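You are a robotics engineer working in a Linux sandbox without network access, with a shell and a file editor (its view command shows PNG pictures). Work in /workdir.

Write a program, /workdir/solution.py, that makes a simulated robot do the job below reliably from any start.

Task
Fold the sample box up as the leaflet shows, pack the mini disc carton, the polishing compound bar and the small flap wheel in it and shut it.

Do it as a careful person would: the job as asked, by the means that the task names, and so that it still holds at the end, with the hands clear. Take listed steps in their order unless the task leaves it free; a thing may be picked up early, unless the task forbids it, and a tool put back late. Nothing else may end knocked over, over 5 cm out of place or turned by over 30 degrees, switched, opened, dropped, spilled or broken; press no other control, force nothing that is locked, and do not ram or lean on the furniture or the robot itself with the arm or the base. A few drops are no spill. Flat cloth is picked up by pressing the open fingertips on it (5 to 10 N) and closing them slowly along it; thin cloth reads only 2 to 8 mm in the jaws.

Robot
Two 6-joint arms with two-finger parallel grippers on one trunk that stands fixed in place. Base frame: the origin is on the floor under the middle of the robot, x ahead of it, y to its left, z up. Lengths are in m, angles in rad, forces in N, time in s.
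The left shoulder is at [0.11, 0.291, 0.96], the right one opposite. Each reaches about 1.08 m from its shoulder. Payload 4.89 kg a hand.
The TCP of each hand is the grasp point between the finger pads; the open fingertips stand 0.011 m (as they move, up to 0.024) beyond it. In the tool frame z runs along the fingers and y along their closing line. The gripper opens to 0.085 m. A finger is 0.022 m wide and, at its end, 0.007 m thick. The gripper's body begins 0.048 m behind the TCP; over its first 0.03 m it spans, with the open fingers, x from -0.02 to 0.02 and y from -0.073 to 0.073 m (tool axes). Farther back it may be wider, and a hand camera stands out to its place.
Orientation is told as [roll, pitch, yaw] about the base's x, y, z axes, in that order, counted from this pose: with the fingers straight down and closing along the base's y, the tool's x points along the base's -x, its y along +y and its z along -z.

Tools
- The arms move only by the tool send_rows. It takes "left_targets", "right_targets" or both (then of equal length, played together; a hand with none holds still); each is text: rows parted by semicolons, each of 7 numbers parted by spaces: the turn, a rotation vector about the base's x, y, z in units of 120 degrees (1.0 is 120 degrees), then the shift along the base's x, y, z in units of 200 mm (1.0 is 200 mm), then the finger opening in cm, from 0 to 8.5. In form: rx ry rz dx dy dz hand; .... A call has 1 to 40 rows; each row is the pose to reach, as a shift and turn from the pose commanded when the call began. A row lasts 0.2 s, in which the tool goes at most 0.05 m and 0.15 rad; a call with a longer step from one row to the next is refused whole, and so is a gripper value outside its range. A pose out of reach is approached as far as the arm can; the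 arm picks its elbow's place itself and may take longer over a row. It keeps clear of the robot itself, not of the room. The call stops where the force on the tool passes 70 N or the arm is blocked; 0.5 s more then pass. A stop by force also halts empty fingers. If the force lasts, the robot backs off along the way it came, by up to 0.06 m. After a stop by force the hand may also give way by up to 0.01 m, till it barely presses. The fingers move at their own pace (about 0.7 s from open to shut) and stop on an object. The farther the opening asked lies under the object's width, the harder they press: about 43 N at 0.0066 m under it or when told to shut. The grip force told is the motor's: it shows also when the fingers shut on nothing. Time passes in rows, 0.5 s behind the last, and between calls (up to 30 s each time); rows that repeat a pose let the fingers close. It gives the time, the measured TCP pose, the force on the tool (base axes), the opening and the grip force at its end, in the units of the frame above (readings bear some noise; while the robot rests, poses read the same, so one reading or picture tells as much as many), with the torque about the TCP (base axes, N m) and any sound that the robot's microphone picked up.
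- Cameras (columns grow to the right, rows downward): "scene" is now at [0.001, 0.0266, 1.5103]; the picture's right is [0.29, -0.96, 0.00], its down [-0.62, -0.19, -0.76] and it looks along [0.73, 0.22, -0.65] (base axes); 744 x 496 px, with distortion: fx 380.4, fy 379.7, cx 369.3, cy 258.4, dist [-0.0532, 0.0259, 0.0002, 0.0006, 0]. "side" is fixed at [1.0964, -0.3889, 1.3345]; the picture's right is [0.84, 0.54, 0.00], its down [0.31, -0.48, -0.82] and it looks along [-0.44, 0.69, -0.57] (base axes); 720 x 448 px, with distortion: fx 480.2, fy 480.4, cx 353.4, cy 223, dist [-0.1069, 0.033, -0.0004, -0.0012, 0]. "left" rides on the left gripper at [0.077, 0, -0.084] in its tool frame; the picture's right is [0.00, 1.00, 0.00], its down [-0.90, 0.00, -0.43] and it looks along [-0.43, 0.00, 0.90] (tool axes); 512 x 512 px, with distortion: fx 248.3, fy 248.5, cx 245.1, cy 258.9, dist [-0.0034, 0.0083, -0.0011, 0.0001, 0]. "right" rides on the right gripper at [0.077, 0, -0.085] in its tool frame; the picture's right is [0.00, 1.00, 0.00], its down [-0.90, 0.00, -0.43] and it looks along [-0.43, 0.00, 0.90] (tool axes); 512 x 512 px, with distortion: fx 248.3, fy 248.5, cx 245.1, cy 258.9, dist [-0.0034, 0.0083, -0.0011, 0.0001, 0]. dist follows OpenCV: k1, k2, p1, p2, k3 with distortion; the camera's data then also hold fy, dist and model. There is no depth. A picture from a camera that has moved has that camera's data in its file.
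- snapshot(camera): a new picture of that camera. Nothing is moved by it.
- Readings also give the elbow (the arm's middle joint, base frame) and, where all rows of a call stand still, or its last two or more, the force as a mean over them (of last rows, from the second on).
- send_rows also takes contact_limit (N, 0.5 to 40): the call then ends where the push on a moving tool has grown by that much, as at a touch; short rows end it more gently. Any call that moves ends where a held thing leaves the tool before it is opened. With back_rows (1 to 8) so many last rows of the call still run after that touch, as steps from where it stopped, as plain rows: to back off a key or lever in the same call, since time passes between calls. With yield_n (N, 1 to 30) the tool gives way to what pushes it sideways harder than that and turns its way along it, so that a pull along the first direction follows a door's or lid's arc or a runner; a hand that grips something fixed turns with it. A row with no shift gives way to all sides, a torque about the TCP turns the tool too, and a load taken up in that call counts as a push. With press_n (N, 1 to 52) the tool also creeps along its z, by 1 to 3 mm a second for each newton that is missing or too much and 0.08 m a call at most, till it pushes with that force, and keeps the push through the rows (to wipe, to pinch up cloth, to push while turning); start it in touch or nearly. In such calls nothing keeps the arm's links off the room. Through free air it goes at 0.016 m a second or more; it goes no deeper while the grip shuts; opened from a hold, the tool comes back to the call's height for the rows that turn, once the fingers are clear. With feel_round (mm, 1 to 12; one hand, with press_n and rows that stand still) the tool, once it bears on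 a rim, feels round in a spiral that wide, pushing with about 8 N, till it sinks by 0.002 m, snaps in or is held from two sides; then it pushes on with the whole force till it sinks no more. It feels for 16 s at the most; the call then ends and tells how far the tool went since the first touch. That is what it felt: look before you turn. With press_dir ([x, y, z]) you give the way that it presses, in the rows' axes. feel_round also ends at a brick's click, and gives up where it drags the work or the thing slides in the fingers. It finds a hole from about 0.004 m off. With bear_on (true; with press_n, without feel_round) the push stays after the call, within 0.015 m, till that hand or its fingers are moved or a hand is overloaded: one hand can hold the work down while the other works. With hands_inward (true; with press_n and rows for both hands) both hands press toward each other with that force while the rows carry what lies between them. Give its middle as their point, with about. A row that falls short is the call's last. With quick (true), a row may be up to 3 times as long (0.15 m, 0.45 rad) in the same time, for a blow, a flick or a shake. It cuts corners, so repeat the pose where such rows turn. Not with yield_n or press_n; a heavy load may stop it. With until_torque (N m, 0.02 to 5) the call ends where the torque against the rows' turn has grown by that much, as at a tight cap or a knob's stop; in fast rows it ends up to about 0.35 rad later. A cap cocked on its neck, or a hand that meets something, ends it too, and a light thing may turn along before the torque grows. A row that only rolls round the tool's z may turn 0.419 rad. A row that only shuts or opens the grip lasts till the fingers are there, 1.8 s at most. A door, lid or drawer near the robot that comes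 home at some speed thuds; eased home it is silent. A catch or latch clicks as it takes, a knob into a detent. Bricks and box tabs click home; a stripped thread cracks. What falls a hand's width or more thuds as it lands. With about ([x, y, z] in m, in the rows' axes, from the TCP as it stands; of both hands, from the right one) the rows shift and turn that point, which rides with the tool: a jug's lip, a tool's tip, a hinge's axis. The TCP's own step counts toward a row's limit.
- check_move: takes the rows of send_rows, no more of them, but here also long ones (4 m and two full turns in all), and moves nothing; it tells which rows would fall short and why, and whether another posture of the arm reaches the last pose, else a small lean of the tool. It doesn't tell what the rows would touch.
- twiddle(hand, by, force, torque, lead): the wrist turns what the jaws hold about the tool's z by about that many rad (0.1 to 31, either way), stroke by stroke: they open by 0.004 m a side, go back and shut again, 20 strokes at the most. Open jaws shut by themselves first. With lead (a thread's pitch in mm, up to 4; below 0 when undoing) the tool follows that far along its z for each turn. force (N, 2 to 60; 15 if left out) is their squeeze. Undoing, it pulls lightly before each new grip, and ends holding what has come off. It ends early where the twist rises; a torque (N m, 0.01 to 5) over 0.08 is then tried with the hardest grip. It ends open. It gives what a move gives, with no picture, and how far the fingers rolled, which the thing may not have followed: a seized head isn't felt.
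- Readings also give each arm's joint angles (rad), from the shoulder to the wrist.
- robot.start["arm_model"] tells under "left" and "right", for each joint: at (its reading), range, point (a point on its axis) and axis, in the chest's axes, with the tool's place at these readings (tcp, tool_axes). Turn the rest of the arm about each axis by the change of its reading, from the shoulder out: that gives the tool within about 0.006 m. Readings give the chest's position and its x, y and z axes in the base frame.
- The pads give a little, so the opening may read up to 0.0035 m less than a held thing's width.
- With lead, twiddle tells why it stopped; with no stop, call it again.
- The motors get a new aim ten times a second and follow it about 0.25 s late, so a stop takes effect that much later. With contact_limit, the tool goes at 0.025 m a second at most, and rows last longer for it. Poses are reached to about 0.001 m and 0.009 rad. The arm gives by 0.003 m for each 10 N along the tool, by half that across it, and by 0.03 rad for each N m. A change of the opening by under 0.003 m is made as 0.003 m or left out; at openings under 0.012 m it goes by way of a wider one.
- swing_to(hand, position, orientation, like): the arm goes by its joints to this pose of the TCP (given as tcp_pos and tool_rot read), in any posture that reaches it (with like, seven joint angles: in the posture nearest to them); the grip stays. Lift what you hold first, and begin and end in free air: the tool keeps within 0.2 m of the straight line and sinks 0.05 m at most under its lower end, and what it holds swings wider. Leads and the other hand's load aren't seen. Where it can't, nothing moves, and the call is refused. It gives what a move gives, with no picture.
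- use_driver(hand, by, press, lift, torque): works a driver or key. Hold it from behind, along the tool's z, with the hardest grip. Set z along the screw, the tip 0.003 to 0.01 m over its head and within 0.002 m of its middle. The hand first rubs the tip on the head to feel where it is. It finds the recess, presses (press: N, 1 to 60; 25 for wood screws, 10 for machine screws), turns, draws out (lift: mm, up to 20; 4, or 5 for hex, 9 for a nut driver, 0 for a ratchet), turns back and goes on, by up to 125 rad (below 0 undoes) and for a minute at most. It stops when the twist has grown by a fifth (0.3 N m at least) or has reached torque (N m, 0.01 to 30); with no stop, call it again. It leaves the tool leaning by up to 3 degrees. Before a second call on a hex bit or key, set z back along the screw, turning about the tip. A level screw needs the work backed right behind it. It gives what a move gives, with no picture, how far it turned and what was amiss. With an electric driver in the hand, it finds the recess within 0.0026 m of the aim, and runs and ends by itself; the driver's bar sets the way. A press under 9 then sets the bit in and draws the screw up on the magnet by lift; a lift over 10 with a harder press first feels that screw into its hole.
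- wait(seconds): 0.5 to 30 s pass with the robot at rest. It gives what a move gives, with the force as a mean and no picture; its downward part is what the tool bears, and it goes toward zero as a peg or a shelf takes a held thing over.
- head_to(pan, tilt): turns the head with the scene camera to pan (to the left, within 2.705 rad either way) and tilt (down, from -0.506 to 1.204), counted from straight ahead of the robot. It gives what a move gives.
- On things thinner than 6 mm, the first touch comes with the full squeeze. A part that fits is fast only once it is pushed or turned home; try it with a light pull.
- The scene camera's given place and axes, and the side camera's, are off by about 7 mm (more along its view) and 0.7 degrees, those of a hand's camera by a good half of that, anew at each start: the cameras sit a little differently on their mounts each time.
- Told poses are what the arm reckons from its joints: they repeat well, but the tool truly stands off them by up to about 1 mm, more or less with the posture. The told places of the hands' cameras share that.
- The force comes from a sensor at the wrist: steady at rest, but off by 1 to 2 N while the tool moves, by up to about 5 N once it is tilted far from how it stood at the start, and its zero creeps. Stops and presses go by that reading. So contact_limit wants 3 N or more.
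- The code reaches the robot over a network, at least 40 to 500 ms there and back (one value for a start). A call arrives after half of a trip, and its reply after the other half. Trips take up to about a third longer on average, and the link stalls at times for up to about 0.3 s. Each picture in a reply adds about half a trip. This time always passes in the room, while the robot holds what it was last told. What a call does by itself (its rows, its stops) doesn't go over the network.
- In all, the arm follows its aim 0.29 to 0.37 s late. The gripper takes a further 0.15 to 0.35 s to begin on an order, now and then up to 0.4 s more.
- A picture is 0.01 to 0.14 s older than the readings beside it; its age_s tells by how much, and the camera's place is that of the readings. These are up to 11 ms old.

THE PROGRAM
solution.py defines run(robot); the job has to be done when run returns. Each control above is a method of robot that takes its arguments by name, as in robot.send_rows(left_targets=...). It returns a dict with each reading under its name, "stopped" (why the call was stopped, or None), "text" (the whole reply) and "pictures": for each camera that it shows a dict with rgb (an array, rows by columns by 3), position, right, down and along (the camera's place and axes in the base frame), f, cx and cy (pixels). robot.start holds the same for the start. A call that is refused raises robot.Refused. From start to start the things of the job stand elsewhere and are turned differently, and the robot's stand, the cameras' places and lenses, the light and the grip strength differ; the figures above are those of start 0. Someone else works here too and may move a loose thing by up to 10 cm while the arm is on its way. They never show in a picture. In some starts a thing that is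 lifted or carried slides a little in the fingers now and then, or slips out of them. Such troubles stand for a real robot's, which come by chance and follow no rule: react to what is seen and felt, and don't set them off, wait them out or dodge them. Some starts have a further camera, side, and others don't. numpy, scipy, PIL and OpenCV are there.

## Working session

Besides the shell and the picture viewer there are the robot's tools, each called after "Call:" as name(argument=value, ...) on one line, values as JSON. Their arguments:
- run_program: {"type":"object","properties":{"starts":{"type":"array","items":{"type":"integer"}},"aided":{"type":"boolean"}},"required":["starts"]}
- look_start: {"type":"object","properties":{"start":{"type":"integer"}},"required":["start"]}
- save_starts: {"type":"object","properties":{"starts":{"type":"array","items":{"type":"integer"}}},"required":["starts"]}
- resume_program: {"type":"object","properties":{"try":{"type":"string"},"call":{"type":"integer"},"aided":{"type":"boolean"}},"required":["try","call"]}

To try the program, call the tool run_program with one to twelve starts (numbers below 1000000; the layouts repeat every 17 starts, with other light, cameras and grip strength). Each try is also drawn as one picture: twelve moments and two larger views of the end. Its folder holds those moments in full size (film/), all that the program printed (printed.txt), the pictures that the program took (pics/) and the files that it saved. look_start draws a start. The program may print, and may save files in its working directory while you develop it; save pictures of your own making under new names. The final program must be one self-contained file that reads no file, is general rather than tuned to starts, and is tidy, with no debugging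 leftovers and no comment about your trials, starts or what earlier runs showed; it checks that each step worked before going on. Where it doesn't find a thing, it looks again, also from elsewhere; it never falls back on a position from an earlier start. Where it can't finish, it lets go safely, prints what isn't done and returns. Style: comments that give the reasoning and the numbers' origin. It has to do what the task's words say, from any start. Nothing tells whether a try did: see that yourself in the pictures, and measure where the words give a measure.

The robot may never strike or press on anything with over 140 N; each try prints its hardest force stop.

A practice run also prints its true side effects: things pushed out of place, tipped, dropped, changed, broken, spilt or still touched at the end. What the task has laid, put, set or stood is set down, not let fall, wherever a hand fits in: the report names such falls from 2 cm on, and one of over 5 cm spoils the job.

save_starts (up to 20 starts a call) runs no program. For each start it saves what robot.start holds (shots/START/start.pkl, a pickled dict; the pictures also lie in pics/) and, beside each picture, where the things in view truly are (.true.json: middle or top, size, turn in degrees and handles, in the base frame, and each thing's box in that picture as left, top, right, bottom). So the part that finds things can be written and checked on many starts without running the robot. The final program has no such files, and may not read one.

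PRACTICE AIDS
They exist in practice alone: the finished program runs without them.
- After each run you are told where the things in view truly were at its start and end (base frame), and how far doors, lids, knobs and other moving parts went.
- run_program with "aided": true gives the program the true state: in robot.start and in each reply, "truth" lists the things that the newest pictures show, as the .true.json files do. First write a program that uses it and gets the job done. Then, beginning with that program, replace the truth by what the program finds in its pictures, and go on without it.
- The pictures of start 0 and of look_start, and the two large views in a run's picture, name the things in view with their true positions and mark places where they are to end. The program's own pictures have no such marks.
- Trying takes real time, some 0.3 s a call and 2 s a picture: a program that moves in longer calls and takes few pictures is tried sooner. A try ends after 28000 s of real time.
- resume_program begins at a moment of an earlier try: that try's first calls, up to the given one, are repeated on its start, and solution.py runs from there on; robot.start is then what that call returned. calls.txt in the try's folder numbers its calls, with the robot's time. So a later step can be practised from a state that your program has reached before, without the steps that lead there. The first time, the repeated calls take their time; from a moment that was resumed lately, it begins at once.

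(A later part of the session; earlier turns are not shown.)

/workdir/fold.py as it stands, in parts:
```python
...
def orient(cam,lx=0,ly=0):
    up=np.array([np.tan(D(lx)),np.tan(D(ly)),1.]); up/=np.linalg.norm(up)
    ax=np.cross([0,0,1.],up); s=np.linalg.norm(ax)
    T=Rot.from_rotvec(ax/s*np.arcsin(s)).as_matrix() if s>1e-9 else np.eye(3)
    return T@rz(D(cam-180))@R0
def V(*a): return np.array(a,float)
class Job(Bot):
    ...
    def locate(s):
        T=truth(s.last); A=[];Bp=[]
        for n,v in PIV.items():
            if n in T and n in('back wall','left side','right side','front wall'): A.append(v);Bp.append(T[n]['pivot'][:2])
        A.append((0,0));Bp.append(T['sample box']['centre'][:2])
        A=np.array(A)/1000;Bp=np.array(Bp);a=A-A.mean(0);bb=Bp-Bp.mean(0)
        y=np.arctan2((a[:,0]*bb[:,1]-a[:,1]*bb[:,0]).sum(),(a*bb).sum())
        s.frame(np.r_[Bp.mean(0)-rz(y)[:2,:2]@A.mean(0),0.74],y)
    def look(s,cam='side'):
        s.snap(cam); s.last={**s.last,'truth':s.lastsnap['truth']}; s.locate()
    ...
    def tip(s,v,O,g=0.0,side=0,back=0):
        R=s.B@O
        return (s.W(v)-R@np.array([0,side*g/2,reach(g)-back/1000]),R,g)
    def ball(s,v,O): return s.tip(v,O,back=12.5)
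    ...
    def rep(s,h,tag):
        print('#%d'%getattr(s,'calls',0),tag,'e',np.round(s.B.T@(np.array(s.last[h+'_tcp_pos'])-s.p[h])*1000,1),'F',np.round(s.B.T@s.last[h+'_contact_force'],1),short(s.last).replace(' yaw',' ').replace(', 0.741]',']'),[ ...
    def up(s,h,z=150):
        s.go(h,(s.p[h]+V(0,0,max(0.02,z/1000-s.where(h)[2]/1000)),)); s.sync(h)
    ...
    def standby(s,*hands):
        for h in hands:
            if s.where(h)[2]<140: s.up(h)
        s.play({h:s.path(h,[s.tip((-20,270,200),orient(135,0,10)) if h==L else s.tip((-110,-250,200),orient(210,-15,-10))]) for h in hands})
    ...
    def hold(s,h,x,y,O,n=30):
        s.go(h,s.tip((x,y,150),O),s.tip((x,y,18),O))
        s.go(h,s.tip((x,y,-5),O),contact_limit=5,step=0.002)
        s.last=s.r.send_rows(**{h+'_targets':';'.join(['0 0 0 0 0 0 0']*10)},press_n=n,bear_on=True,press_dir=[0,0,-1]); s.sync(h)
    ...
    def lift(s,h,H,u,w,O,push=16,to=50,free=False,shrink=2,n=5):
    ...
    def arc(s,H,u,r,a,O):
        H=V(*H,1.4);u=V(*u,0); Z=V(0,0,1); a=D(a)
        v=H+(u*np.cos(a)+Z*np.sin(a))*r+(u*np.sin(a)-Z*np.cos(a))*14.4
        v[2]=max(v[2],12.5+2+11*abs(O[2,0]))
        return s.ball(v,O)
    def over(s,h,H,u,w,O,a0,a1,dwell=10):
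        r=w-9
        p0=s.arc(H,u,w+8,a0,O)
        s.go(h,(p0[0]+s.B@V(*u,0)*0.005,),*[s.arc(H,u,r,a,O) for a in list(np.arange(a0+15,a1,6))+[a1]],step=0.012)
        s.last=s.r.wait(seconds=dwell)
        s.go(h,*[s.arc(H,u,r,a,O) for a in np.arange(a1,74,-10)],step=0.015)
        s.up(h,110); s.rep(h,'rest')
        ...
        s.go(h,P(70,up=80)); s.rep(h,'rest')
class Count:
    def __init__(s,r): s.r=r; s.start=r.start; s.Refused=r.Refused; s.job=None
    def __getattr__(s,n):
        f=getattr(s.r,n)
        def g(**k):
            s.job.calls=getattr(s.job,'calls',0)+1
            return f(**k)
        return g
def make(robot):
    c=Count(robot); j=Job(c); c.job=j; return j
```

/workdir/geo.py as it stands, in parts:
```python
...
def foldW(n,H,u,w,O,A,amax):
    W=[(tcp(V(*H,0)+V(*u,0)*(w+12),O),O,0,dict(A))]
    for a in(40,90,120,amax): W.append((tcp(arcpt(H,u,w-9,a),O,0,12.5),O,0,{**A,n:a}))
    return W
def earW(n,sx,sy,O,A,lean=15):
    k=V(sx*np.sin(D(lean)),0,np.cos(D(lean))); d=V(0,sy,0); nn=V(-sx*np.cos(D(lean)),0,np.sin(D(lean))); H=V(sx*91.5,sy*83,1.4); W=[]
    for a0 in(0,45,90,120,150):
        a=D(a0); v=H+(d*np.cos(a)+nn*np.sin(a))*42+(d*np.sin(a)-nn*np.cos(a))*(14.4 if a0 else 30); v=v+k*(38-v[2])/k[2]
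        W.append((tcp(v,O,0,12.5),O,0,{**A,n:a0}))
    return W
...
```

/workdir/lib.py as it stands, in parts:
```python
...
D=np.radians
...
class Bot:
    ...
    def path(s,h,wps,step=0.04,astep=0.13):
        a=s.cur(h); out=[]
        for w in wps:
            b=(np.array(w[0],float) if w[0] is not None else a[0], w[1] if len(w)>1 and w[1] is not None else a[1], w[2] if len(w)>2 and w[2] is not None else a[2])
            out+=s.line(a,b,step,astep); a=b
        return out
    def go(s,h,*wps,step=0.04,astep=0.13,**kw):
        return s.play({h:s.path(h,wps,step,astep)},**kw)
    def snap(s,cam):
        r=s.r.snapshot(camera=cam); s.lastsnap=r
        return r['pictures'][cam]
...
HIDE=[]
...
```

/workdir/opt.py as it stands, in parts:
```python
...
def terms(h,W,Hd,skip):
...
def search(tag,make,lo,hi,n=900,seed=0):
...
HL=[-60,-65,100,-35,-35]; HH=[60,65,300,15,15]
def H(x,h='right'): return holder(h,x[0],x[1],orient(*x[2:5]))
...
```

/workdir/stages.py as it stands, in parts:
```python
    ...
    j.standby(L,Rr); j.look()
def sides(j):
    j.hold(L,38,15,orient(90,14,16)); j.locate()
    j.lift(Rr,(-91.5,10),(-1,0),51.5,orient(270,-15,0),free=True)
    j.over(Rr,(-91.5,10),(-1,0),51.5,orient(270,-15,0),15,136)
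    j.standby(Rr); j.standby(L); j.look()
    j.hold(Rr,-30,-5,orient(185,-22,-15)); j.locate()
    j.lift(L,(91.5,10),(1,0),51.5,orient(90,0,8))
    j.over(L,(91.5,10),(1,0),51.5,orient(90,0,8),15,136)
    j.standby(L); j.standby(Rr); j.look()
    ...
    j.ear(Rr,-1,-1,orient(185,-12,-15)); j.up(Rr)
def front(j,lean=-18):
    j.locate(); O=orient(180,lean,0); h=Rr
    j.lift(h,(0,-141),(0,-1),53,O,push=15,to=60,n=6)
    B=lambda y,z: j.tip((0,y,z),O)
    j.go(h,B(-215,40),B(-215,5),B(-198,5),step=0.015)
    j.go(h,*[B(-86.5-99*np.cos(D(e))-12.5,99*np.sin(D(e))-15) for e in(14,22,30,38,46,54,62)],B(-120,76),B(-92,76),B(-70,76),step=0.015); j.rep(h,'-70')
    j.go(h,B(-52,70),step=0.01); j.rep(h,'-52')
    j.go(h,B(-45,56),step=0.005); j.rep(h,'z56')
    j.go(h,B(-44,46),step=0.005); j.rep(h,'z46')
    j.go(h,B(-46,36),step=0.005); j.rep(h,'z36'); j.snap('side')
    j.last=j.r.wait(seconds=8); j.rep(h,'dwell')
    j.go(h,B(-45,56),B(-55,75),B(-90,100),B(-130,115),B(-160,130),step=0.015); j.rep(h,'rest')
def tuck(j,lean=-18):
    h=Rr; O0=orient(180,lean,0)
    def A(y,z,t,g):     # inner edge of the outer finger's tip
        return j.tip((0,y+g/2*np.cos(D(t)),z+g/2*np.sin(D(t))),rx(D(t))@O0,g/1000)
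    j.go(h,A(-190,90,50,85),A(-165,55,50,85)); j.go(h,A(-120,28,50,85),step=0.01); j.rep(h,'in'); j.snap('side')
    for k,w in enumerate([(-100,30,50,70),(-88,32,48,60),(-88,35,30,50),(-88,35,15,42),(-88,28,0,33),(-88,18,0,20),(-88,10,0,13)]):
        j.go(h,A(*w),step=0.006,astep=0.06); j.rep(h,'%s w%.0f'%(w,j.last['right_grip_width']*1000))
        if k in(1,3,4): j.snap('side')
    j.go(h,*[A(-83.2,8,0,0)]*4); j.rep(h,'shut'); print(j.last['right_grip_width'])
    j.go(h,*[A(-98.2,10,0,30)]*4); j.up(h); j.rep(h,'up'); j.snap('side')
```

Call:
resume_program(try="014_start13", call=15, aided=true)

```text
start 13: the program ran to its end; ended at 98 s after 17 calls; force stops 0; side effects: sample box is still touched; picture: runs/022_start13/film.png
truly, at the start (base frame, m): sample box middle [0.73, -0.069, 0.741], turned -3.0 degrees; mini disc carton middle [0.683, -0.404, 0.75], turned 58.0 degrees; sample box inside top [0.73, -0.067, 0.743], turned -3.0 degrees; polishing compound bar middle [0.845, -0.463, 0.75], turned -105.0 degrees; small flap wheel middle [0.89, -0.325, 0.75], turned -159.0 degrees; sample box left back ear middle [0.619, 0.048, 0.741], turned to 0.0 degrees (shut 90.0, open 0.0); sample box left lid wing middle [0.635, 0.159, 0.741], turned to 0.0 degrees (shut 90.0, open 0.0); sample box back wall middle [0.736, 0.043, 0.741], turned to -0.0 degrees (shut 90.0, open 0.0); sample box lid middle [0.741, 0.15, 0.741], turned to 0.0 degrees (shut 90.0, open 0.0); sample box left side middle [0.613, -0.063, 0.741], turned to 0.0 degrees (shut 90.0, open 0.0); sample box right back ear middle [0.853, 0.037, 0.741], turned to 0.0 degrees (shut 90.0, open 0.0); sample box lid flap middle [0.747, 0.252, 0.741], turned to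 0.0 degrees (shut 90.0, open 0.0); sample box right lid wing middle [0.848, 0.148, 0.741], turned to 0.0 degrees (shut 90.0, open 0.0); sample box left front ear middle [0.608, -0.176, 0.741], turned to -0.0 degrees (shut 90.0, open 0.0); sample box right side middle [0.847, -0.075, 0.741], turned to 0.0 degrees (shut 90.0, open 0.0); sample box front wall middle [0.725, -0.181, 0.741], turned to -0.0 degrees (shut 90.0, open 0.0)
truly, at the end (base frame, m): sample box middle [0.695, 0.112, 0.741], turned -1.0 degrees; mini disc carton middle [0.683, -0.404, 0.75], turned 58.0 degrees; sample box inside top [0.695, 0.114, 0.743], turned -1.0 degrees; polishing compound bar middle [0.845, -0.463, 0.75], turned -105.0 degrees; small flap wheel middle [0.89, -0.325, 0.75], turned -159.0 degrees; sample box right side middle [0.813, 0.109, 0.742], turned to 0.1 degrees (shut 90.0, open 0.0); sample box back wall middle [0.698, 0.224, 0.741], turned to 0.1 degrees (shut 90.0, open 0.0); sample box right back ear middle [0.815, 0.221, 0.742], turned to 0.1 degrees (shut 90.0, open 0.0); sample box left side middle [0.606, 0.114, 0.767], turned to 94.9 degrees (shut 90.0, open 0.0); sample box front wall middle [0.693, 0.0, 0.742], turned to 0.0 degrees (shut 90.0, open 0.0); sample box right front ear middle [0.81, -0.003, 0.742], turned to 0.3 degrees (shut 90.0, open 0.0); sample box wall top middle [0.692, -0.029, 0.742], turned to 0.7 degrees (shut 90.0, open 0.0); sample box left back ear middle [0.59, 0.219, 0.768], turned to -41.8 degrees (shut 90.0, open 0.0); sample box left front ear middle [0.584, 0.01, 0.769], turned to -41.9 degrees (shut 90.0, open 0.0); sample box inner wall middle [0.691, -0.058, 0.742], turned to -0.0 degrees (shut 90.0, open 0.0); sample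 box lid middle [0.701, 0.331, 0.742], turned to -0.1 degrees (shut 90.0, open 0.0)
truly, parts that move: sample box left back ear turns from 90 (shut) to 0 (open) degrees: 0 at the start, -74.5 to 0.1 on the way, -41.8 at the end; sample box left lid wing turns from 90 (shut) to 0 (open) degrees: 0 at the start, 0 to 0 on the way, 0 at the end; sample box back wall turns from 90 (shut) to 0 (open) degrees: -0 at the start, -0 to 0.1 on the way, 0.1 at the end; sample box lid turns from 90 (shut) to 0 (open) degrees: 0 at the start, -0.1 to 0 on the way, -0.1 at the end; sample box left side turns from 90 (shut) to 0 (open) degrees: 0 at the start, -0.1 to 159.7 on the way, 94.9 at the end; sample box right back ear turns from 90 (shut) to 0 (open) degrees: 0 at the start, 0 to 0.1 on the way, 0.1 at the end; sample box lid flap turns from 90 (shut) to 0 (open) degrees: 0 at the start, 0 to 0 on the way, 0 at the end; sample box right lid wing turns from 90 (shut) to 0 (open) degrees: 0 at the start, 0 to 0 on the way, 0 at the end
#5 lift r=45.9 z0=-5.0 F0=[-10.5  -0.7   3. ] e [-1.  -0.3  1.6] F [-13.4  -3.    7.7] [0.695, 0.112]  -1.0 tilt 0 ls=47 
#8 130 e [-0.7 -0.3 -0.2] F [-4.6 -0.9  0.2] [0.695, 0.112]  -1.0 tilt 0 ls=121 
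#9 140 e [-0.7  0.1  0.1] F [-4.4  0.6  1.4] [0.695, 0.112]  -1.0 tilt 0 ls=133 
#10 150 e [-3.5  0.1  1.4] F [-10.7  -2.1   4.4] [0.695, 0.112]  -1.0 tilt 0 lbe=-8 lfe=-8 ls=139 
#11 160 e [-5.   0.4  4. ] F [-18.2  -5.    9.8] [0.696, 0.112]  -1.0 tilt 0 lbe=-24 lfe=-24 ls=146 
#12 170 e [-4.6  1.1  5.4] F [-14.5  -3.   12. ] [0.696, 0.112]  -1.0 tilt 0 lbe=-63 lfe=-63 ls=157 
#14 dwell e [-2.7  1.2  4.2] F [-11.1  -2.3   9.4] [0.696, 0.112]  -1.0 tilt 0 lbe=-74 lfe=-75 ls=160 
#16 rest e [0. 0. 0.] F [ 0.3 -0.6 -0.8] [0.696, 0.112]  -1.0 tilt 0 lbe=-42 lfe=-42 ls=95 
#17 30s e [ 0.   0.  -0.2] F [ 0.3 -0.6 -0.4] [0.695, 0.112]  -1.0 tilt 0 lbe=-42 lfe=-42 ls=95
```

```bash
cd /workdir
python3 - <<'E'
s=open('geo.py').read()
s=s.replace("def earW(n,sx,sy,O,A,lean=15):","def earW(n,sx,sy,O,A,lean=0):").replace("for a0 in(0,45,90,120,150):","for a0 in(-25,45,90,120,150):").replace("(14.4 if a0 else 30)","(14.4 if a0>0 else 30)")
s=s.replace("v=v+k*(38-v[2])/k[2]","v=v+k*(34-v[2])/k[2]")
open('geo.py','w').write(s)
E
cat > opt2.py <<'E'
from opt import *
S={'nside':92,'fside':92,'nfe':-25,'nbe':-25,'ffe':-25,'fbe':-25}
F={**S,'ffe':88,'fbe':88}
def fs(x):
    A={'nside':92,'nfe':-25,'nbe':-25}
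    return foldW('fside',(91.5,x[1]+10),(1,0),51.5,orient(90),A,153)[:2]+foldW('fside',(91.5,x[1]+x[5]),(1,0),51.5,orient(x[8],x[6],x[7]),A,153)[2:]
LL=[-40,-60,30,-15,-10];LH=[60,60,230,20,30]
J={'fside':(lambda x:('left',fs(x),H(x),('fside',)),[-60,-40,100,-35,-35,0,0,0,60],[60,40,300,15,15,35,15,25,120]),
'nsideR':(lambda x:('right',foldW('nside',(-91.5,x[1]+x[5]),(-1,0),51.5,orient(270,x[6],x[7]),{},153),H(x,'left'),('nside',)),[-40,-30,30,-15,-10,-15,-20,-20],[60,30,230,20,30,15,0,0]),
'far2':(lambda x:('left',earW('fbe',1,1,orient(*x[8:11]),S)+earW('ffe',1,-1,orient(*x[5:8]),{**S,'fbe':88}),H(x),('ffe','fbe')),HL+[30,-15,-15]*2,HH+[230,20,20]*2),
'nbe':(lambda x:('left',earW('nbe',-1,1,orient(*x[5:8]),F),H(x),('nbe',)),HL+[30,-15,-15],HH+[230,20,20]),
'near2':(lambda x:('right',earW('nbe',-1,1,orient(*x[5:8]),F)+earW('nfe',-1,-1,orient(185,-12,-15),F)[1:],H(x,'left'),('nbe','nfe')),LL+[100,-25,-25],LH+[300,10,10]),
}
for k in sys.argv[1:]: search(k,*J[k],n=1600)
E
export OMP_NUM_THREADS=1; (python3 opt2.py fside nsideR nbe > v/o1.txt & python3 opt2.py far2 near2 > v/o2.txt; wait) 2>/dev/null; cat v/o1.txt v/o2.txt
```

```text
fside [-22, 12, 183, -20, -9, 28, 12, 17, 75] 16 work 17 workf 33 hold 27 low 44 hands 36 arms 66 slackW 33 slackH 36 q6 115
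nsideR [60, -3, 45, 20, 26, 15, -20, 0] 18 work 19 workf 66 hold 85 low 37 hands 60 arms 65 slackW 61 slackH 64 q6 59
nbe [-16, -63, 157, -16, -25, 194, 3, 8] 16 work 18 workf 26 hold 26 low 32 hands 36 arms 86 slackW 244 slackH 31 q6 209
far2 [-19, -46, 178, -30, 6, 30, 2, 2, 30, -2, 0] 11 work 16 workf 22 hold 18 low 40 hands 19 arms 24 slackW 46 slackH 67 q6 40
near2 [18, -33, 30, 18, 15, 180, -19, -5] 8 work 11 workf 19 hold 15 low 46 hands 28 arms 29 slackW 27 slackH 87 q6 46
```

```bash
cd /workdir; cat > opt3.py <<'E'
from opt import *
S={'nside':92,'fside':92,'nfe':-25,'nbe':-25,'ffe':-25,'fbe':-25}
F={**S,'ffe':88,'fbe':88}
def show(tag,h,W,Hd,skip):
    print(tag,' '.join('%s %.0f'%kv for kv in terms(h,W,Hd,skip).items()))
if __name__=='__main__':
  show('nside','right',foldW('nside',(-91.5,10),(-1,0),51.5,orient(270,-16,0),{},153),H((45,5,75,18,20),'left'),('nside',))
  A={'nside':92,'nfe':-25,'nbe':-25}
  for w in((90,0,0),(90,8,14),(90,10,10)): show('fside','left',foldW('fside',(91.5,15),(1,0),51.5,orient(*w),A,153),H((-22,5,183,-20,-10)),('fside',))
  for Hd in((-20,-35,180,-28,0),(-22,-10,180,-28,-3),(-22,5,183,-24,-10)):
    for w in((90,0,0),(60,0,3),(90,4,4)): show('ffe %s%s'%(Hd,w),'left',earW('ffe',1,-1,orient(*w),S),H(Hd),('ffe',))
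    for w in((90,0,8),(180,3,12)): show('fbe %s'%(w,),'left',earW('fbe',1,1,orient(*w),S),H(Hd),('fbe',))
  show('nbe','left',earW('nbe',-1,1,orient(180,0,10),F),H((-10,-55,165,-18,-25)),('nbe',))
  show('nfe','right',earW('nfe',-1,-1,orient(185,-12,-12),{**F,'nbe':88}),H((0,55,180,0,20),'left'),('nfe',))
E
python3 opt3.py 2>/dev/null
```

```text
nside work 18 workf 68 hold 76 low 39 hands 20 arms 66 slackW 47 slackH 80 q6 116
fside work 17 workf 63 hold 27 low 43 hands 1 arms -6 slackW 31 slackH 39 q6 155
fside work 14 workf 57 hold 27 low 43 hands 8 arms 52 slackW 13 slackH 39 q6 146
fside work 15 workf 59 hold 27 low 43 hands 10 arms 51 slackW -1 slackH 39 q6 148
ffe (-20, -35, 180, -28, 0)(90, 0, 0) work 17 workf 25 hold 20 low 45 hands 4 arms 12 slackW -1 slackH 65 q6 166
ffe (-20, -35, 180, -28, 0)(60, 0, 3) work 15 workf 22 hold 20 low 45 hands 2 arms 9 slackW 5 slackH 65 q6 112
ffe (-20, -35, 180, -28, 0)(90, 4, 4) work 13 workf 24 hold 20 low 45 hands 7 arms 25 slackW -10 slackH 65 q6 163
fbe (90, 0, 8) work 14 workf 25 hold 20 low 45 hands 37 arms 58 slackW 81 slackH 65 q6 141
fbe (180, 3, 12) work 16 workf 26 hold 20 low 45 hands 29 arms 78 slackW 70 slackH 65 q6 238
ffe (-22, -10, 180, -28, -3)(90, 0, 0) work 17 workf 25 hold 18 low 43 hands 13 arms 15 slackW -1 slackH 64 q6 166
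ffe (-22, -10, 180, -28, -3)(60, 0, 3) work 15 workf 22 hold 18 low 43 hands 10 arms 13 slackW 5 slackH 64 q6 112
ffe (-22, -10, 180, -28, -3)(90, 4, 4) work 13 workf 24 hold 18 low 43 hands 11 arms 24 slackW -10 slackH 64 q6 163
fbe (90, 0, 8) work 14 workf 25 hold 18 low 43 hands 30 arms 51 slackW 81 slackH 64 q6 141
fbe (180, 3, 12) work 16 workf 26 hold 18 low 43 hands 23 arms 70 slackW 70 slackH 64 q6 236
ffe (-22, 5, 183, -24, -10)(90, 0, 0) work 17 workf 25 hold 23 low 41 hands 3 arms -5 slackW -1 slackH 53 q6 166
ffe (-22, 5, 183, -24, -10)(60, 0, 3) work 15 workf 22 hold 23 low 41 hands 3 arms -8 slackW 5 slackH 53 q6 112
ffe (-22, 5, 183, -24, -10)(90, 4, 4) work 13 workf 24 hold 23 low 41 hands 5 arms 9 slackW -10 slackH 53 q6 163
fbe (90, 0, 8) work 14 workf 25 hold 23 low 41 hands 26 arms 49 slackW 81 slackH 53 q6 141
fbe (180, 3, 12) work 16 workf 26 hold 23 low 41 hands 17 arms 66 slackW 70 slackH 53 q6 242
nbe work 15 workf 27 hold 19 low 30 hands 27 arms 82 slackW 261 slackH 31 q6 222
nfe work 12 workf 21 hold 13 low 42 hands 44 arms 93 slackW 48 slackH 219 q6 252
```

```bash
cd /workdir; python3 - <<'E'
s=open('fold.py').read()
a=s.index("    def over(");b=s.index("class Count")
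s=s[:a]+'''    def over(s,h,H,u,w,O,a0,a1,dwell=8,O2=None,H2=None):
        r=w-9; O2=O if O2 is None else O2; H2=H if H2 is None else H2
        p0=s.arc(H2,u,w+8,a0,O2)
        s.go(h,(p0[0]+s.B@V(*u,0)*0.005,p0[1]))
        s.go(h,*[s.arc(H2,u,r,a,O2) for a in list(np.arange(a0+15,a1,8))+[a1]],step=0.012)
        s.last=s.r.wait(seconds=dwell); s.rep(h,'over')
        s.go(h,*[s.arc(H2,u,r,a,O2) for a in np.arange(a1,80,-10)],step=0.015)
        s.up(h,110); s.rep(h,'rest')
    def ear(s,h,sx,sy,O,to=150,dwell=8):
        d=V(0,sy,0); n=V(-sx,0,0); H=V(sx*91.5,sy*83,0)
        def P(a,r=42,off=14.4,up=0):
            a=D(a); return s.ball(H+(d*np.cos(a)+n*np.sin(a))*r+(d*np.sin(a)-n*np.cos(a))*off+V(0,0,36+up),O)
        s.go(h,P(-35,off=22,up=80),P(-35,off=22))
        s.go(h,*[P(a) for a in range(-30,to+1,10)],step=0.012)
        s.last=s.r.wait(seconds=dwell)
        s.go(h,*[P(a) for a in range(to,69,-10)],step=0.015)
        s.go(h,P(70,up=80)); s.rep(h,'rest')
'''+s[b:]
open('fold.py','w').write(s)
s=open('stages.py').read()
a=s.index("def sides");b=s.index("def front")
s=s[:a]+'''def sides(j,held=False):
    if not held: j.hold(L,45,5,orient(75,18,20),35)
    j.locate()
    j.lift(Rr,(-91.5,10),(-1,0),51.5,orient(270,-15,0),free=True,push=12)
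    j.over(Rr,(-91.5,10),(-1,0),51.5,orient(270,-15,0),15,166)
    j.standby(Rr); j.standby(L); j.look()
    j.hold(Rr,-26,-5,orient(183,-24,-12),35); j.locate()
    j.lift(L,(91.5,5),(1,0),51.5,orient(90))
    j.over(L,(91.5,5),(1,0),51.5,orient(90),15,162,O2=orient(90,5,12),H2=(91.5,25))
    j.standby(L); j.up(Rr); j.look()
def ears(j):
    j.hold(Rr,-24,-5,orient(180,-30,-3),25); j.locate()
    j.ear(L,1,1,orient(150,0,10)); j.up(L); j.locate()
    j.ear(L,1,-1,orient(75,2,3)); j.standby(L); j.up(Rr); j.look()
    j.hold(Rr,-10,-55,orient(165,-18,-25),25); j.locate()
    j.ear(L,-1,1,orient(180,0,10))
    j.standby(L); j.standby(Rr); j.look()
    j.hold(L,0,50,orient(180,0,20),35); j.locate()
    j.ear(Rr,-1,-1,orient(185,-12,-12)); j.up(Rr)
'''+s[b:]
s=s.replace("j.go(h,B(-45,56),step=0.005); j.rep(h,'z56')","j.go(h,B(-45,56),step=0.005); j.rep(h,'z56')")
open('stages.py','w').write(s)
E
cat > solution.py <<'E'
import sys; sys.path.insert(0,'/workdir')
from stages import *
def run(robot):
    j=make(robot); j.look(); sides(j,True); ears(j); HIDE.append('back ear'); front(j)
E
```

```text
(no output)
```

Call:
resume_program(try="014_start13", call=15, aided=true)

```text
start 13: the program ran to its end; ended at 274 s after 87 calls; force stops 1, the hardest at 70 N; side effects: sample box is still touched; picture: runs/023_start13/film.png
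truly, at the start (base frame, m): sample box middle [0.73, -0.069, 0.741], turned -3.0 degrees; mini disc carton middle [0.683, -0.404, 0.75], turned 58.0 degrees; sample box inside top [0.73, -0.067, 0.743], turned -3.0 degrees; polishing compound bar middle [0.845, -0.463, 0.75], turned -105.0 degrees; small flap wheel middle [0.89, -0.325, 0.75], turned -159.0 degrees; sample box left back ear middle [0.619, 0.048, 0.741], turned to 0.0 degrees (shut 90.0, open 0.0); sample box left lid wing middle [0.635, 0.159, 0.741], turned to 0.0 degrees (shut 90.0, open 0.0); sample box back wall middle [0.736, 0.043, 0.741], turned to -0.0 degrees (shut 90.0, open 0.0); sample box lid middle [0.741, 0.15, 0.741], turned to 0.0 degrees (shut 90.0, open 0.0); sample box left side middle [0.613, -0.063, 0.741], turned to 0.0 degrees (shut 90.0, open 0.0); sample box right back ear middle [0.853, 0.037, 0.741], turned to 0.0 degrees (shut 90.0, open 0.0); sample box lid flap middle [0.747, 0.252, 0.741], turned to 0.0 degrees (shut 90.0, open 0.0); sample box right lid wing middle [0.848, 0.148, 0.741], turned to 0.0 degrees (shut 90.0, open 0.0); sample box left front ear middle [0.608, -0.176, 0.741], turned to -0.0 degrees (shut 90.0, open 0.0); sample box right side middle [0.847, -0.075, 0.741], turned to 0.0 degrees (shut 90.0, open 0.0); sample box front wall middle [0.725, -0.181, 0.741], turned to -0.0 degrees (shut 90.0, open 0.0)
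truly, at the end (base frame, m): sample box middle [0.704, 0.116, 0.741], turned -1.0 degrees; mini disc carton middle [0.683, -0.404, 0.75], turned 58.0 degrees; sample box inside top [0.704, 0.117, 0.743], turned -1.0 degrees; polishing compound bar middle [0.845, -0.463, 0.75], turned -105.0 degrees; small flap wheel middle [0.89, -0.325, 0.75], turned -159.0 degrees; sample box back wall middle [0.706, 0.228, 0.741], turned to 0.3 degrees (shut 90.0, open 0.0); sample box right back ear middle [0.77, 0.199, 0.769], turned to 89.4 degrees (shut 90.0, open 0.0); sample box left back ear middle [0.637, 0.202, 0.772], turned to 86.3 degrees (shut 90.0, open 0.0); sample box inner wall middle [0.703, 0.007, 0.809], turned to 64.4 degrees (shut 90.0, open 0.0); sample box right side middle [0.798, 0.115, 0.767], turned to 85.4 degrees (shut 90.0, open 0.0); sample box left side middle [0.608, 0.117, 0.767], turned to 79.5 degrees (shut 90.0, open 0.0); sample box wall top middle [0.703, -0.005, 0.784], turned to 5.6 degrees (shut 90.0, open 0.0); sample box front wall middle [0.703, 0.013, 0.762], turned to 51.4 degrees (shut 90.0, open 0.0); sample box left front ear middle [0.636, 0.031, 0.772], turned to 85.3 degrees (shut 90.0, open 0.0); sample box right front ear middle [0.768, 0.031, 0.769], turned to 87.5 degrees (shut 90.0, open 0.0); sample box lid middle [0.707, 0.335, 0.742], turned to -0.3 degrees (shut 90.0, open 0.0)
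truly, parts that move: sample box left back ear turns from 90 (shut) to 0 (open) degrees: 0 at the start, -8.4 to 145.6 on the way, 86.3 at the end; sample box left lid wing turns from 90 (shut) to 0 (open) degrees: 0 at the start, 0 to 0.3 on the way, 0.3 at the end; sample box back wall turns from 90 (shut) to 0 (open) degrees: -0 at the start, -0 to 0.3 on the way, 0.3 at the end; sample box lid turns from 90 (shut) to 0 (open) degrees: 0 at the start, -0.3 to 0 on the way, -0.3 at the end; sample box left side turns from 90 (shut) to 0 (open) degrees: 0 at the start, -0.1 to 137.2 on the way, 79.5 at the end; sample box right back ear turns from 90 (shut) to 0 (open) degrees: 0 at the start, -66.7 to 151.4 on the way, 89.4 at the end; sample box lid flap turns from 90 (shut) to 0 (open) degrees: 0 at the start, 0 to 0.3 on the way, 0.3 at the end; sample box right lid wing turns from 90 (shut) to 0 (open) degrees: 0 at the start, 0 to 0.3 on the way, 0.2 at the end
#5 lift r=46.0 z0=-5.0 F0=[-10.1  -1.3   3.2] e [ 0.1 -0.2  2.3] F [-12.9  -3.5   7.4] [0.695, 0.112]  -1.0 tilt 0 ls=48 
STOPPED stopped in row 19 (left hand): the force on the tool passed its limit at 70 N (the readings are from after the stop); the commanded pose is now the me
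#9 over e [-0.3  0.1 -0.2] F [-0.5 -0.7  3.8] [0.702, 0.113]  -1.0 tilt 0 lbe=-6 lfe=-7 ls=137 
#11 rest e [0. 0. 0.] F [ 0.4 -0.7 -0.8] [0.703, 0.113]  -1.0 tilt 0 lbe=-4 lfe=-4 ls=79 
#23 lift r=49.3 z0=-0.2 F0=[15.2  0.2  0. ] e [-0.1  0.3  4.2] F [12.3  1.   8.3] [0.703, 0.113]  -1.0 tilt 0 lbe=-4 lfe=-4 ls=79 rs=52 
#27 over e [ 3.  -0.5  3.1] F [7.7 0.4 6.1] [0.702, 0.114]  -1.0 tilt 0 lbe=-4 lfe=-4 ls=79 rbe=-67 rfe=-67 rs=157 
#29 rest e [0. 0. 0.] F [ 0.6 -0.8  0. ] [0.703, 0.114]  -1.0 tilt 0 lbe=-4 lfe=-4 ls=79 rbe=-36 rfe=-36 rs=93 
#41 rest e [ 0.3 -0.5 -0.8] F [ 0.4 -0.4  0.1] [0.702, 0.115]  0.0 tilt 0 lbe=-4 lfe=-4 ls=79 rbe=90 rs=88 
#47 rest e [0.7 1.4 1. ] F [ 0.  -0.5 -0.4] [0.703, 0.115]  0.0 tilt 0 lbe=-4 lfe=-4 ls=79 rbe=89 rfe=88 rs=84 
#59 rest e [ 0.1 -0.4 -0.3] F [ 0.3 -0.7  0.1] [0.703, 0.115]  0.0 tilt 0 lbe=86 lfe=-4 ls=76 rbe=89 rfe=88 rs=84 
#72 rest e [-0.6 -0.2 -0. ] F [ 0.5 -0.1  0. ] [0.704, 0.115]  -1.0 tilt 0 lbe=86 lfe=85 ls=76 rbe=89 rfe=87 rs=84 
#77 lift r=50.3 z0=3.3 F0=[ -0.6 -14.1   3.1] e [0.3 3.3 4.1] F [ 1.7 -7.9  8.9] [0.704, 0.116]  -1.0 tilt 0 iw=52 lfe=85 ls=76 rfe=87 rs=84 wt=16 
#80 -70 e [0.6 0.7 1.5] F [ 0.6 -2.3  3.6] [0.704, 0.116]  -1.0 tilt 0 fw=80 iw=56 lfe=87 ls=76 rfe=88 rs=84 wt=16 
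#81 -52 e [ 0.6 -0.5  1.9] F [ 0.7 -4.4  4.2] [0.704, 0.116]  -1.0 tilt 0 fw=92 iw=56 lfe=98 ls=76 rfe=110 rs=84 wt=16 
#82 z56 e [ 1.4 -2.5  8.7] F [ -0.5 -11.2  16.3] [0.704, 0.116]  -1.0 tilt 0 fw=92 iw=71 lfe=99 ls=78 rfe=113 rs=84 wt=14 
#83 z46 e [ 1.4 -2.2 14.8] F [ -2.5 -12.8  27. ] [0.704, 0.116]  -1.0 tilt 0 fw=92 iw=76 lfe=99 ls=79 rfe=112 rs=84 wt=16 
#84 z36 e [ 1.3 -0.9 21. ] F [ -3.9 -10.2  38.7] [0.704, 0.116]  -1.0 tilt 0 fw=92 iw=82 lfe=98 ls=80 rfe=107 rs=84 wt=16 
#86 dwell e [0.1 1.  1.8] F [ 1.1 -0.5  3.4] [0.704, 0.116]  -1.0 tilt 0 fw=90 iw=111 lfe=91 ls=84 rfe=90 rs=85 wt=16 
#87 rest e [ 0.2 -0.3 -0.2] F [ 0.4 -0.3  0.3] [0.704, 0.116]  -1.0 tilt 0 fw=51 iw=64 lfe=85 ls=80 rfe=88 rs=85 wt=6
```

```bash
cd /workdir; tail -2 runs/023_start13/calls.txt; cat > solution.py <<'E'
import sys; sys.path.insert(0,'/workdir')
from stages import *
def run(robot):
    j=make(robot); j.look(); HIDE.append('back ear'); tuck(j)
E
```

```text
101 270.9 s wait
102 274.3 s send_rows
```

Call:
resume_program(try="023_start13", call=102, aided=true)

```text
start 13: the program ran to its end; ended at 299 s after 18 calls; force stops 1, the hardest at 70 N; side effects: sample box is still touched; picture: runs/024_start13/film.png
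truly, at the start (base frame, m): sample box middle [0.73, -0.069, 0.741], turned -3.0 degrees; mini disc carton middle [0.683, -0.404, 0.75], turned 58.0 degrees; sample box inside top [0.73, -0.067, 0.743], turned -3.0 degrees; polishing compound bar middle [0.845, -0.463, 0.75], turned -105.0 degrees; small flap wheel middle [0.89, -0.325, 0.75], turned -159.0 degrees; sample box left back ear middle [0.619, 0.048, 0.741], turned to 0.0 degrees (shut 90.0, open 0.0); sample box left lid wing middle [0.635, 0.159, 0.741], turned to 0.0 degrees (shut 90.0, open 0.0); sample box back wall middle [0.736, 0.043, 0.741], turned to -0.0 degrees (shut 90.0, open 0.0); sample box lid middle [0.741, 0.15, 0.741], turned to 0.0 degrees (shut 90.0, open 0.0); sample box left side middle [0.613, -0.063, 0.741], turned to 0.0 degrees (shut 90.0, open 0.0); sample box right back ear middle [0.853, 0.037, 0.741], turned to 0.0 degrees (shut 90.0, open 0.0); sample box lid flap middle [0.747, 0.252, 0.741], turned to 0.0 degrees (shut 90.0, open 0.0); sample box right lid wing middle [0.848, 0.148, 0.741], turned to 0.0 degrees (shut 90.0, open 0.0); sample box left front ear middle [0.608, -0.176, 0.741], turned to -0.0 degrees (shut 90.0, open 0.0); sample box right side middle [0.847, -0.075, 0.741], turned to 0.0 degrees (shut 90.0, open 0.0); sample box front wall middle [0.725, -0.181, 0.741], turned to -0.0 degrees (shut 90.0, open 0.0)
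truly, at the end (base frame, m): sample box middle [0.704, 0.113, 0.741], turned -1.0 degrees; mini disc carton middle [0.683, -0.404, 0.75], turned 58.0 degrees; sample box inside top [0.704, 0.115, 0.743], turned -1.0 degrees; polishing compound bar middle [0.845, -0.463, 0.75], turned -105.0 degrees; small flap wheel middle [0.89, -0.325, 0.75], turned -159.0 degrees; sample box back wall middle [0.706, 0.225, 0.742], turned to 0.5 degrees (shut 90.0, open 0.0); sample box right back ear middle [0.768, 0.196, 0.767], turned to 89.3 degrees (shut 90.0, open 0.0); sample box left back ear middle [0.637, 0.2, 0.772], turned to 86.2 degrees (shut 90.0, open 0.0); sample box right side middle [0.795, 0.111, 0.767], turned to 90.2 degrees (shut 90.0, open 0.0); sample box inner wall middle [0.702, 0.011, 0.804], turned to 78.3 degrees (shut 90.0, open 0.0); sample box left side middle [0.608, 0.115, 0.767], turned to 79.5 degrees (shut 90.0, open 0.0); sample box wall top middle [0.702, -0.007, 0.785], turned to 10.2 degrees (shut 90.0, open 0.0); sample box front wall middle [0.702, 0.011, 0.762], turned to 51.6 degrees (shut 90.0, open 0.0); sample box left front ear middle [0.635, 0.029, 0.772], turned to 85.3 degrees (shut 90.0, open 0.0); sample box right front ear middle [0.764, 0.028, 0.767], turned to 87.5 degrees (shut 90.0, open 0.0); sample box lid middle [0.708, 0.332, 0.742], turned to -0.5 degrees (shut 90.0, open 0.0)
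truly, parts that move: sample box left back ear turns from 90 (shut) to 0 (open) degrees: 0 at the start, -8.4 to 145.6 on the way, 86.2 at the end; sample box left lid wing turns from 90 (shut) to 0 (open) degrees: 0 at the start, 0 to 0.3 on the way, 0.3 at the end; sample box back wall turns from 90 (shut) to 0 (open) degrees: -0 at the start, -0 to 0.5 on the way, 0.5 at the end; sample box lid turns from 90 (shut) to 0 (open) degrees: 0 at the start, -0.5 to 0 on the way, -0.5 at the end; sample box left side turns from 90 (shut) to 0 (open) degrees: 0 at the start, -0.1 to 137.2 on the way, 79.5 at the end; sample box right back ear turns from 90 (shut) to 0 (open) degrees: 0 at the start, -66.7 to 151.4 on the way, 89.3 at the end; sample box lid flap turns from 90 (shut) to 0 (open) degrees: 0 at the start, 0 to 0.3 on the way, 0.3 at the end; sample box right lid wing turns from 90 (shut) to 0 (open) degrees: 0 at the start, 0 to 0.3 on the way, 0.2 at the end
#3 in e [0.6 0.5 0.7] F [ 1.3 -1.1  0.7] [0.704, 0.116]  -1.0 tilt 0 fw=51 iw=64 lfe=85 ls=79 rfe=88 rs=85 wt=6 
#5 (-100, 30, 50, 70) w71 e [ 0.4 -0.5  0.1] F [ 2.5 -3.4  0.5] [0.705, 0.116]  -1.0 tilt 0 fw=67 iw=64 lfe=85 ls=79 rfe=88 rs=85 wt=6 
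#6 (-88, 32, 48, 60) w66 e [ 0.8 -2.7  0.3] F [  1.  -10.5   1.2] [0.705, 0.116]  -1.0 tilt 0 fw=80 iw=67 lfe=87 ls=79 rfe=88 rs=85 wt=2 
#8 (-88, 35, 30, 50) w56 e [ 0.5 -2.7 -2.9] F [ 3. -9.  0.] [0.704, 0.116, 0.742]  -1.0 tilt 0 fw=78 iw=92 lfe=87 ls=79 rfe=88 rs=85 wt=2 
#9 (-88, 35, 15, 42) w49 e [ 0.5 -2.2 -3. ] F [ 0.5 -7.   0.6] [0.704, 0.116, 0.742]  -1.0 tilt 0 fw=78 iw=107 lfe=88 ls=84 rfe=88 rs=85 wt=4 
#11 (-88, 28, 0, 33) w47 e [0.8 0.5 2.4] F [ 3.  -2.3  4.9] [0.704, 0.116]  -1.0 tilt 0 fw=83 iw=115 lfe=89 ls=87 rfe=89 rs=87 wt=5 
#13 (-88, 18, 0, 20) w40 e [0.5 5.5 1.1] F [ 4.3 11.9  1.1] [0.704, 0.115]  -1.0 tilt 0 fw=86 iw=128 lfe=89 ls=89 rfe=89 rs=89 wt=5 
STOPPED stopped in row 2 (right hand): the held thing left the tool; the commanded pose is now the measured one
#14 (-88, 10, 0, 13) w25 e [0. 0. 0.] F [3.7 0.6 1.3] [0.704, 0.113]  -1.0 tilt 0 fw=90 iw=137 lfe=90 ls=90 rfe=90 rs=90 wt=19 
#15 shut e [-0.7  2.7 -1.8] F [2.8 7.3 0.4] [0.704, 0.113]  -1.0 tilt 0 fw=91 iw=134 lfe=90 ls=90 rfe=90 rs=90 wt=26 
0.0221
#17 up e [0. 0. 0.] F [ 0.2 -0.5 -0.2] [0.704, 0.113]  -1.0 tilt 0 fw=52 iw=78 lfe=85 ls=80 rfe=88 rs=90 wt=10
```

```bash
cd /workdir; sed -n 8,15p runs/014_start13/calls.txt
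python3 - <<'E'
s=open('stages.py').read()
s=s.replace("j.hold(L,45,5,orient(75,18,20),35)","j.hold(L,52,0,orient(70,20,22),35)").replace("orient(270,-15,0),15,166)","orient(270,-15,0),15,168)")
s=s.replace("j.hold(L,0,50,orient(180,0,20),35)","j.hold(L,0,32,orient(180,0,26),35)")
a=s.index("def front");b=s.index("def tuck")
s=s[:a]+'''def front(j,lean=-18):
    j.locate(); O=orient(180,lean,0); h=Rr; dz=11*abs(np.sin(D(lean)))
    j.lift(h,(0,-141),(0,-1),53,O,push=14,to=50,n=5); j.rep(h,'rest')
    B=lambda y,z: j.tip((0,y,z+dz),O)
    j.go(h,B(-215,40),B(-215,1.5),B(-199,1.5),step=0.015)
    j.go(h,*[B(-86.5-100*np.cos(D(e))-12.5,100*np.sin(D(e))-16) for e in(12,20,28,36,44)],B(-130,58),step=0.015); j.rep(h,'-130')
    for w in((-100,59),(-85,59),(-72,58),(-62,54),(-58,46),(-56,36)):
        j.go(h,B(*w),step=0.005); j.rep(h,str(w))
    j.last=j.r.wait(seconds=6); j.rep(h,'dwell'); j.snap('side')
    j.go(h,B(-56,56),B(-60,75),B(-90,100),B(-130,115),B(-160,130),step=0.015); j.rep(h,'rest')
'''+s[b:]
open('stages.py','w').write(s)
E
cat > solution.py <<'E'
import sys; sys.path.insert(0,'/workdir')
from stages import *
def run(robot):
    j=make(robot); j.look(); sides(j); j.rep=lambda *a:0; ears(j); del j.rep; HIDE.append('back ear'); front(j)
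E
```

```text
8 19.3 s send_rows
9 20.6 s send_rows
10 21.8 s send_rows
11 23.7 s send_rows
12 23.8 s snapshot
13 26.9 s send_rows
14 29.4 s send_rows
15 32.2 s send_rows
```

Call:
resume_program(try="014_start13", call=11, aided=true)

```text
start 13: the program ran to its end; ended at 274 s after 92 calls; force stops 0; side effects: sample box is still touched; picture: runs/025_start13/film.png
truly, at the start (base frame, m): sample box middle [0.73, -0.069, 0.741], turned -3.0 degrees; mini disc carton middle [0.683, -0.404, 0.75], turned 58.0 degrees; sample box inside top [0.73, -0.067, 0.743], turned -3.0 degrees; polishing compound bar middle [0.845, -0.463, 0.75], turned -105.0 degrees; small flap wheel middle [0.89, -0.325, 0.75], turned -159.0 degrees; sample box left back ear middle [0.619, 0.048, 0.741], turned to 0.0 degrees (shut 90.0, open 0.0); sample box left lid wing middle [0.635, 0.159, 0.741], turned to 0.0 degrees (shut 90.0, open 0.0); sample box back wall middle [0.736, 0.043, 0.741], turned to -0.0 degrees (shut 90.0, open 0.0); sample box lid middle [0.741, 0.15, 0.741], turned to 0.0 degrees (shut 90.0, open 0.0); sample box left side middle [0.613, -0.063, 0.741], turned to 0.0 degrees (shut 90.0, open 0.0); sample box right back ear middle [0.853, 0.037, 0.741], turned to 0.0 degrees (shut 90.0, open 0.0); sample box lid flap middle [0.747, 0.252, 0.741], turned to 0.0 degrees (shut 90.0, open 0.0); sample box right lid wing middle [0.848, 0.148, 0.741], turned to 0.0 degrees (shut 90.0, open 0.0); sample box left front ear middle [0.608, -0.176, 0.741], turned to -0.0 degrees (shut 90.0, open 0.0); sample box right side middle [0.847, -0.075, 0.741], turned to 0.0 degrees (shut 90.0, open 0.0); sample box front wall middle [0.725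, -0.181, 0.741], turned to -0.0 degrees (shut 90.0, open 0.0)
truly, at the end (base frame, m): sample box middle [0.696, 0.114, 0.741], turned -2.0 degrees; mini disc carton middle [0.683, -0.404, 0.75], turned 58.0 degrees; sample box inside top [0.696, 0.116, 0.743], turned -2.0 degrees; polishing compound bar middle [0.845, -0.463, 0.75], turned -105.0 degrees; small flap wheel middle [0.89, -0.325, 0.75], turned -159.0 degrees; sample box back wall middle [0.701, 0.226, 0.741], turned to 0.2 degrees (shut 90.0, open 0.0); sample box left back ear middle [0.636, 0.2, 0.768], turned to 90.2 degrees (shut 90.0, open 0.0); sample box right back ear middle [0.763, 0.196, 0.768], turned to 87.7 degrees (shut 90.0, open 0.0); sample box left side middle [0.604, 0.118, 0.767], turned to 88.0 degrees (shut 90.0, open 0.0); sample box right side middle [0.788, 0.111, 0.767], turned to 88.0 degrees (shut 90.0, open 0.0); sample box inner wall middle [0.692, 0.003, 0.806], turned to 63.3 degrees (shut 90.0, open 0.0); sample box wall top middle [0.691, -0.008, 0.782], turned to 11.0 degrees (shut 90.0, open 0.0); sample box left front ear middle [0.63, 0.033, 0.768], turned to 88.1 degrees (shut 90.0, open 0.0); sample box right front ear middle [0.756, 0.027, 0.768], turned to 86.6 degrees (shut 90.0, open 0.0); sample box front wall middle [0.692, 0.01, 0.761], turned to 47.8 degrees (shut 90.0, open 0.0); sample box lid middle [0.705, 0.333, 0.742], turned to -0.2 degrees (shut 90.0, open 0.0)
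truly, parts that move: sample box left back ear turns from 90 (shut) to 0 (open) degrees: 0 at the start, -70.6 to 152.3 on the way, 90.2 at the end; sample box left lid wing turns from 90 (shut) to 0 (open) degrees: 0 at the start, 0 to 0.4 on the way, 0.3 at the end; sample box back wall turns from 90 (shut) to 0 (open) degrees: -0 at the start, -0.4 to 0.2 on the way, 0.2 at the end; sample box lid turns from 90 (shut) to 0 (open) degrees: 0 at the start, -0.2 to 0.3 on the way, -0.2 at the end; sample box left side turns from 90 (shut) to 0 (open) degrees: 0 at the start, -0.1 to 158.5 on the way, 88 at the end; sample box right back ear turns from 90 (shut) to 0 (open) degrees: 0 at the start, -62.2 to 148.5 on the way, 87.7 at the end; sample box lid flap turns from 90 (shut) to 0 (open) degrees: 0 at the start, 0 to 0.3 on the way, 0.3 at the end; sample box right lid wing turns from 90 (shut) to 0 (open) degrees: 0 at the start, 0 to 0.3 on the way, 0.2 at the end
#8 lift r=46.1 z0=-5.0 F0=[-11.3  -0.3   3.2] e [-0.5  0.1  2.3] F [-13.   -1.    7.1] [0.694, 0.112]  -2.0 tilt 0 ls=48 
#12 over e [-2.8  1.   3.3] F [-9.1 -0.6  7.3] [0.696, 0.112]  -2.0 tilt 0 lbe=-71 lfe=-71 ls=158 
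#14 rest e [0. 0. 0.] F [ 0.1 -0.6 -0.4] [0.696, 0.112]  -2.0 tilt 0 lbe=-39 lfe=-39 ls=94 
#26 lift r=49.1 z0=-0.1 F0=[15.2  1.   0.9] e [-0.4  0.7  3.7] F [12.2  2.   8.9] [0.694, 0.113]  -2.0 tilt 0 lbe=-39 lfe=-39 ls=94 rs=52 
#30 over e [2.9 0.5 3.8] F [ 8.2 -0.1  6.3] [0.693, 0.114]  -1.0 tilt 0 lbe=-39 lfe=-39 ls=94 rbe=-62 rfe=-62 rs=156 
#32 rest e [0. 0. 0.] F [ 0.4 -0.8  0. ] [0.693, 0.114]  -1.0 tilt 0 lbe=-39 lfe=-39 ls=94 rbe=-33 rfe=-33 rs=92 
#80 lift r=50.2 z0=3.2 F0=[ -1.1 -12.2   4.1] e [-0.2  0.2  2.7] F [  0.1 -11.9   8.4] [0.696, 0.114]  -2.0 tilt 0 iw=34 lfe=88 ls=85 rfe=86 rs=84 wt=18 
#81 rest e [0. 0. 0.] F [0.7 0.1 0.7] [0.696, 0.114]  -2.0 tilt 0 iw=12 lfe=88 ls=85 rfe=86 rs=84 wt=4 
#83 -130 e [ 1.1 -0.7  0.6] F [ 2.1 -4.2  1.3] [0.696, 0.114]  -2.0 tilt 0 fw=23 iw=68 lfe=88 ls=85 rfe=86 rs=84 wt=25 
#84 (-100, 59) e [ 0.9 -0.3  1.5] F [ 1.5 -4.2  2.9] [0.696, 0.114]  -2.0 tilt 0 fw=44 iw=81 lfe=88 ls=85 rfe=86 rs=84 wt=25 
#85 (-85, 59) e [ 0.9 -0.5  1.4] F [ 1.1 -2.9  3.2] [0.696, 0.114]  -2.0 tilt 0 fw=56 iw=84 lfe=88 ls=85 rfe=86 rs=84 wt=25 
#86 (-72, 58) e [0.5 0.1 1.7] F [ 0.5 -2.7  3.2] [0.696, 0.114]  -2.0 tilt 0 fw=66 iw=84 lfe=88 ls=85 rfe=86 rs=84 wt=24 
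#87 (-62, 54) e [ 0.7 -0.   1.7] F [-0.4 -2.2  3.9] [0.696, 0.114]  -2.0 tilt 0 fw=74 iw=86 lfe=88 ls=85 rfe=87 rs=84 wt=24 
#88 (-58, 46) e [0.8 0.3 2.4] F [ 0.3 -1.6  5.1] [0.696, 0.114]  -2.0 tilt 0 fw=80 iw=94 lfe=88 ls=86 rfe=88 rs=86 wt=24 
#89 (-56, 36) e [0.5 1.  2.7] F [-0.5 -0.   5.9] [0.696, 0.114]  -2.0 tilt 0 fw=85 iw=107 lfe=89 ls=88 rfe=89 rs=88 wt=24 
#90 dwell e [0.6 0.8 1.7] F [ 0.1 -0.1  4.9] [0.696, 0.114]  -2.0 tilt 0 fw=85 iw=109 lfe=89 ls=88 rfe=89 rs=88 wt=24 
#92 rest e [0.4 0.4 0.3] F [ 0.5 -0.2  0.4] [0.696, 0.114]  -2.0 tilt 0 fw=48 iw=63 lfe=88 ls=88 rfe=87 rs=88 wt=11
```

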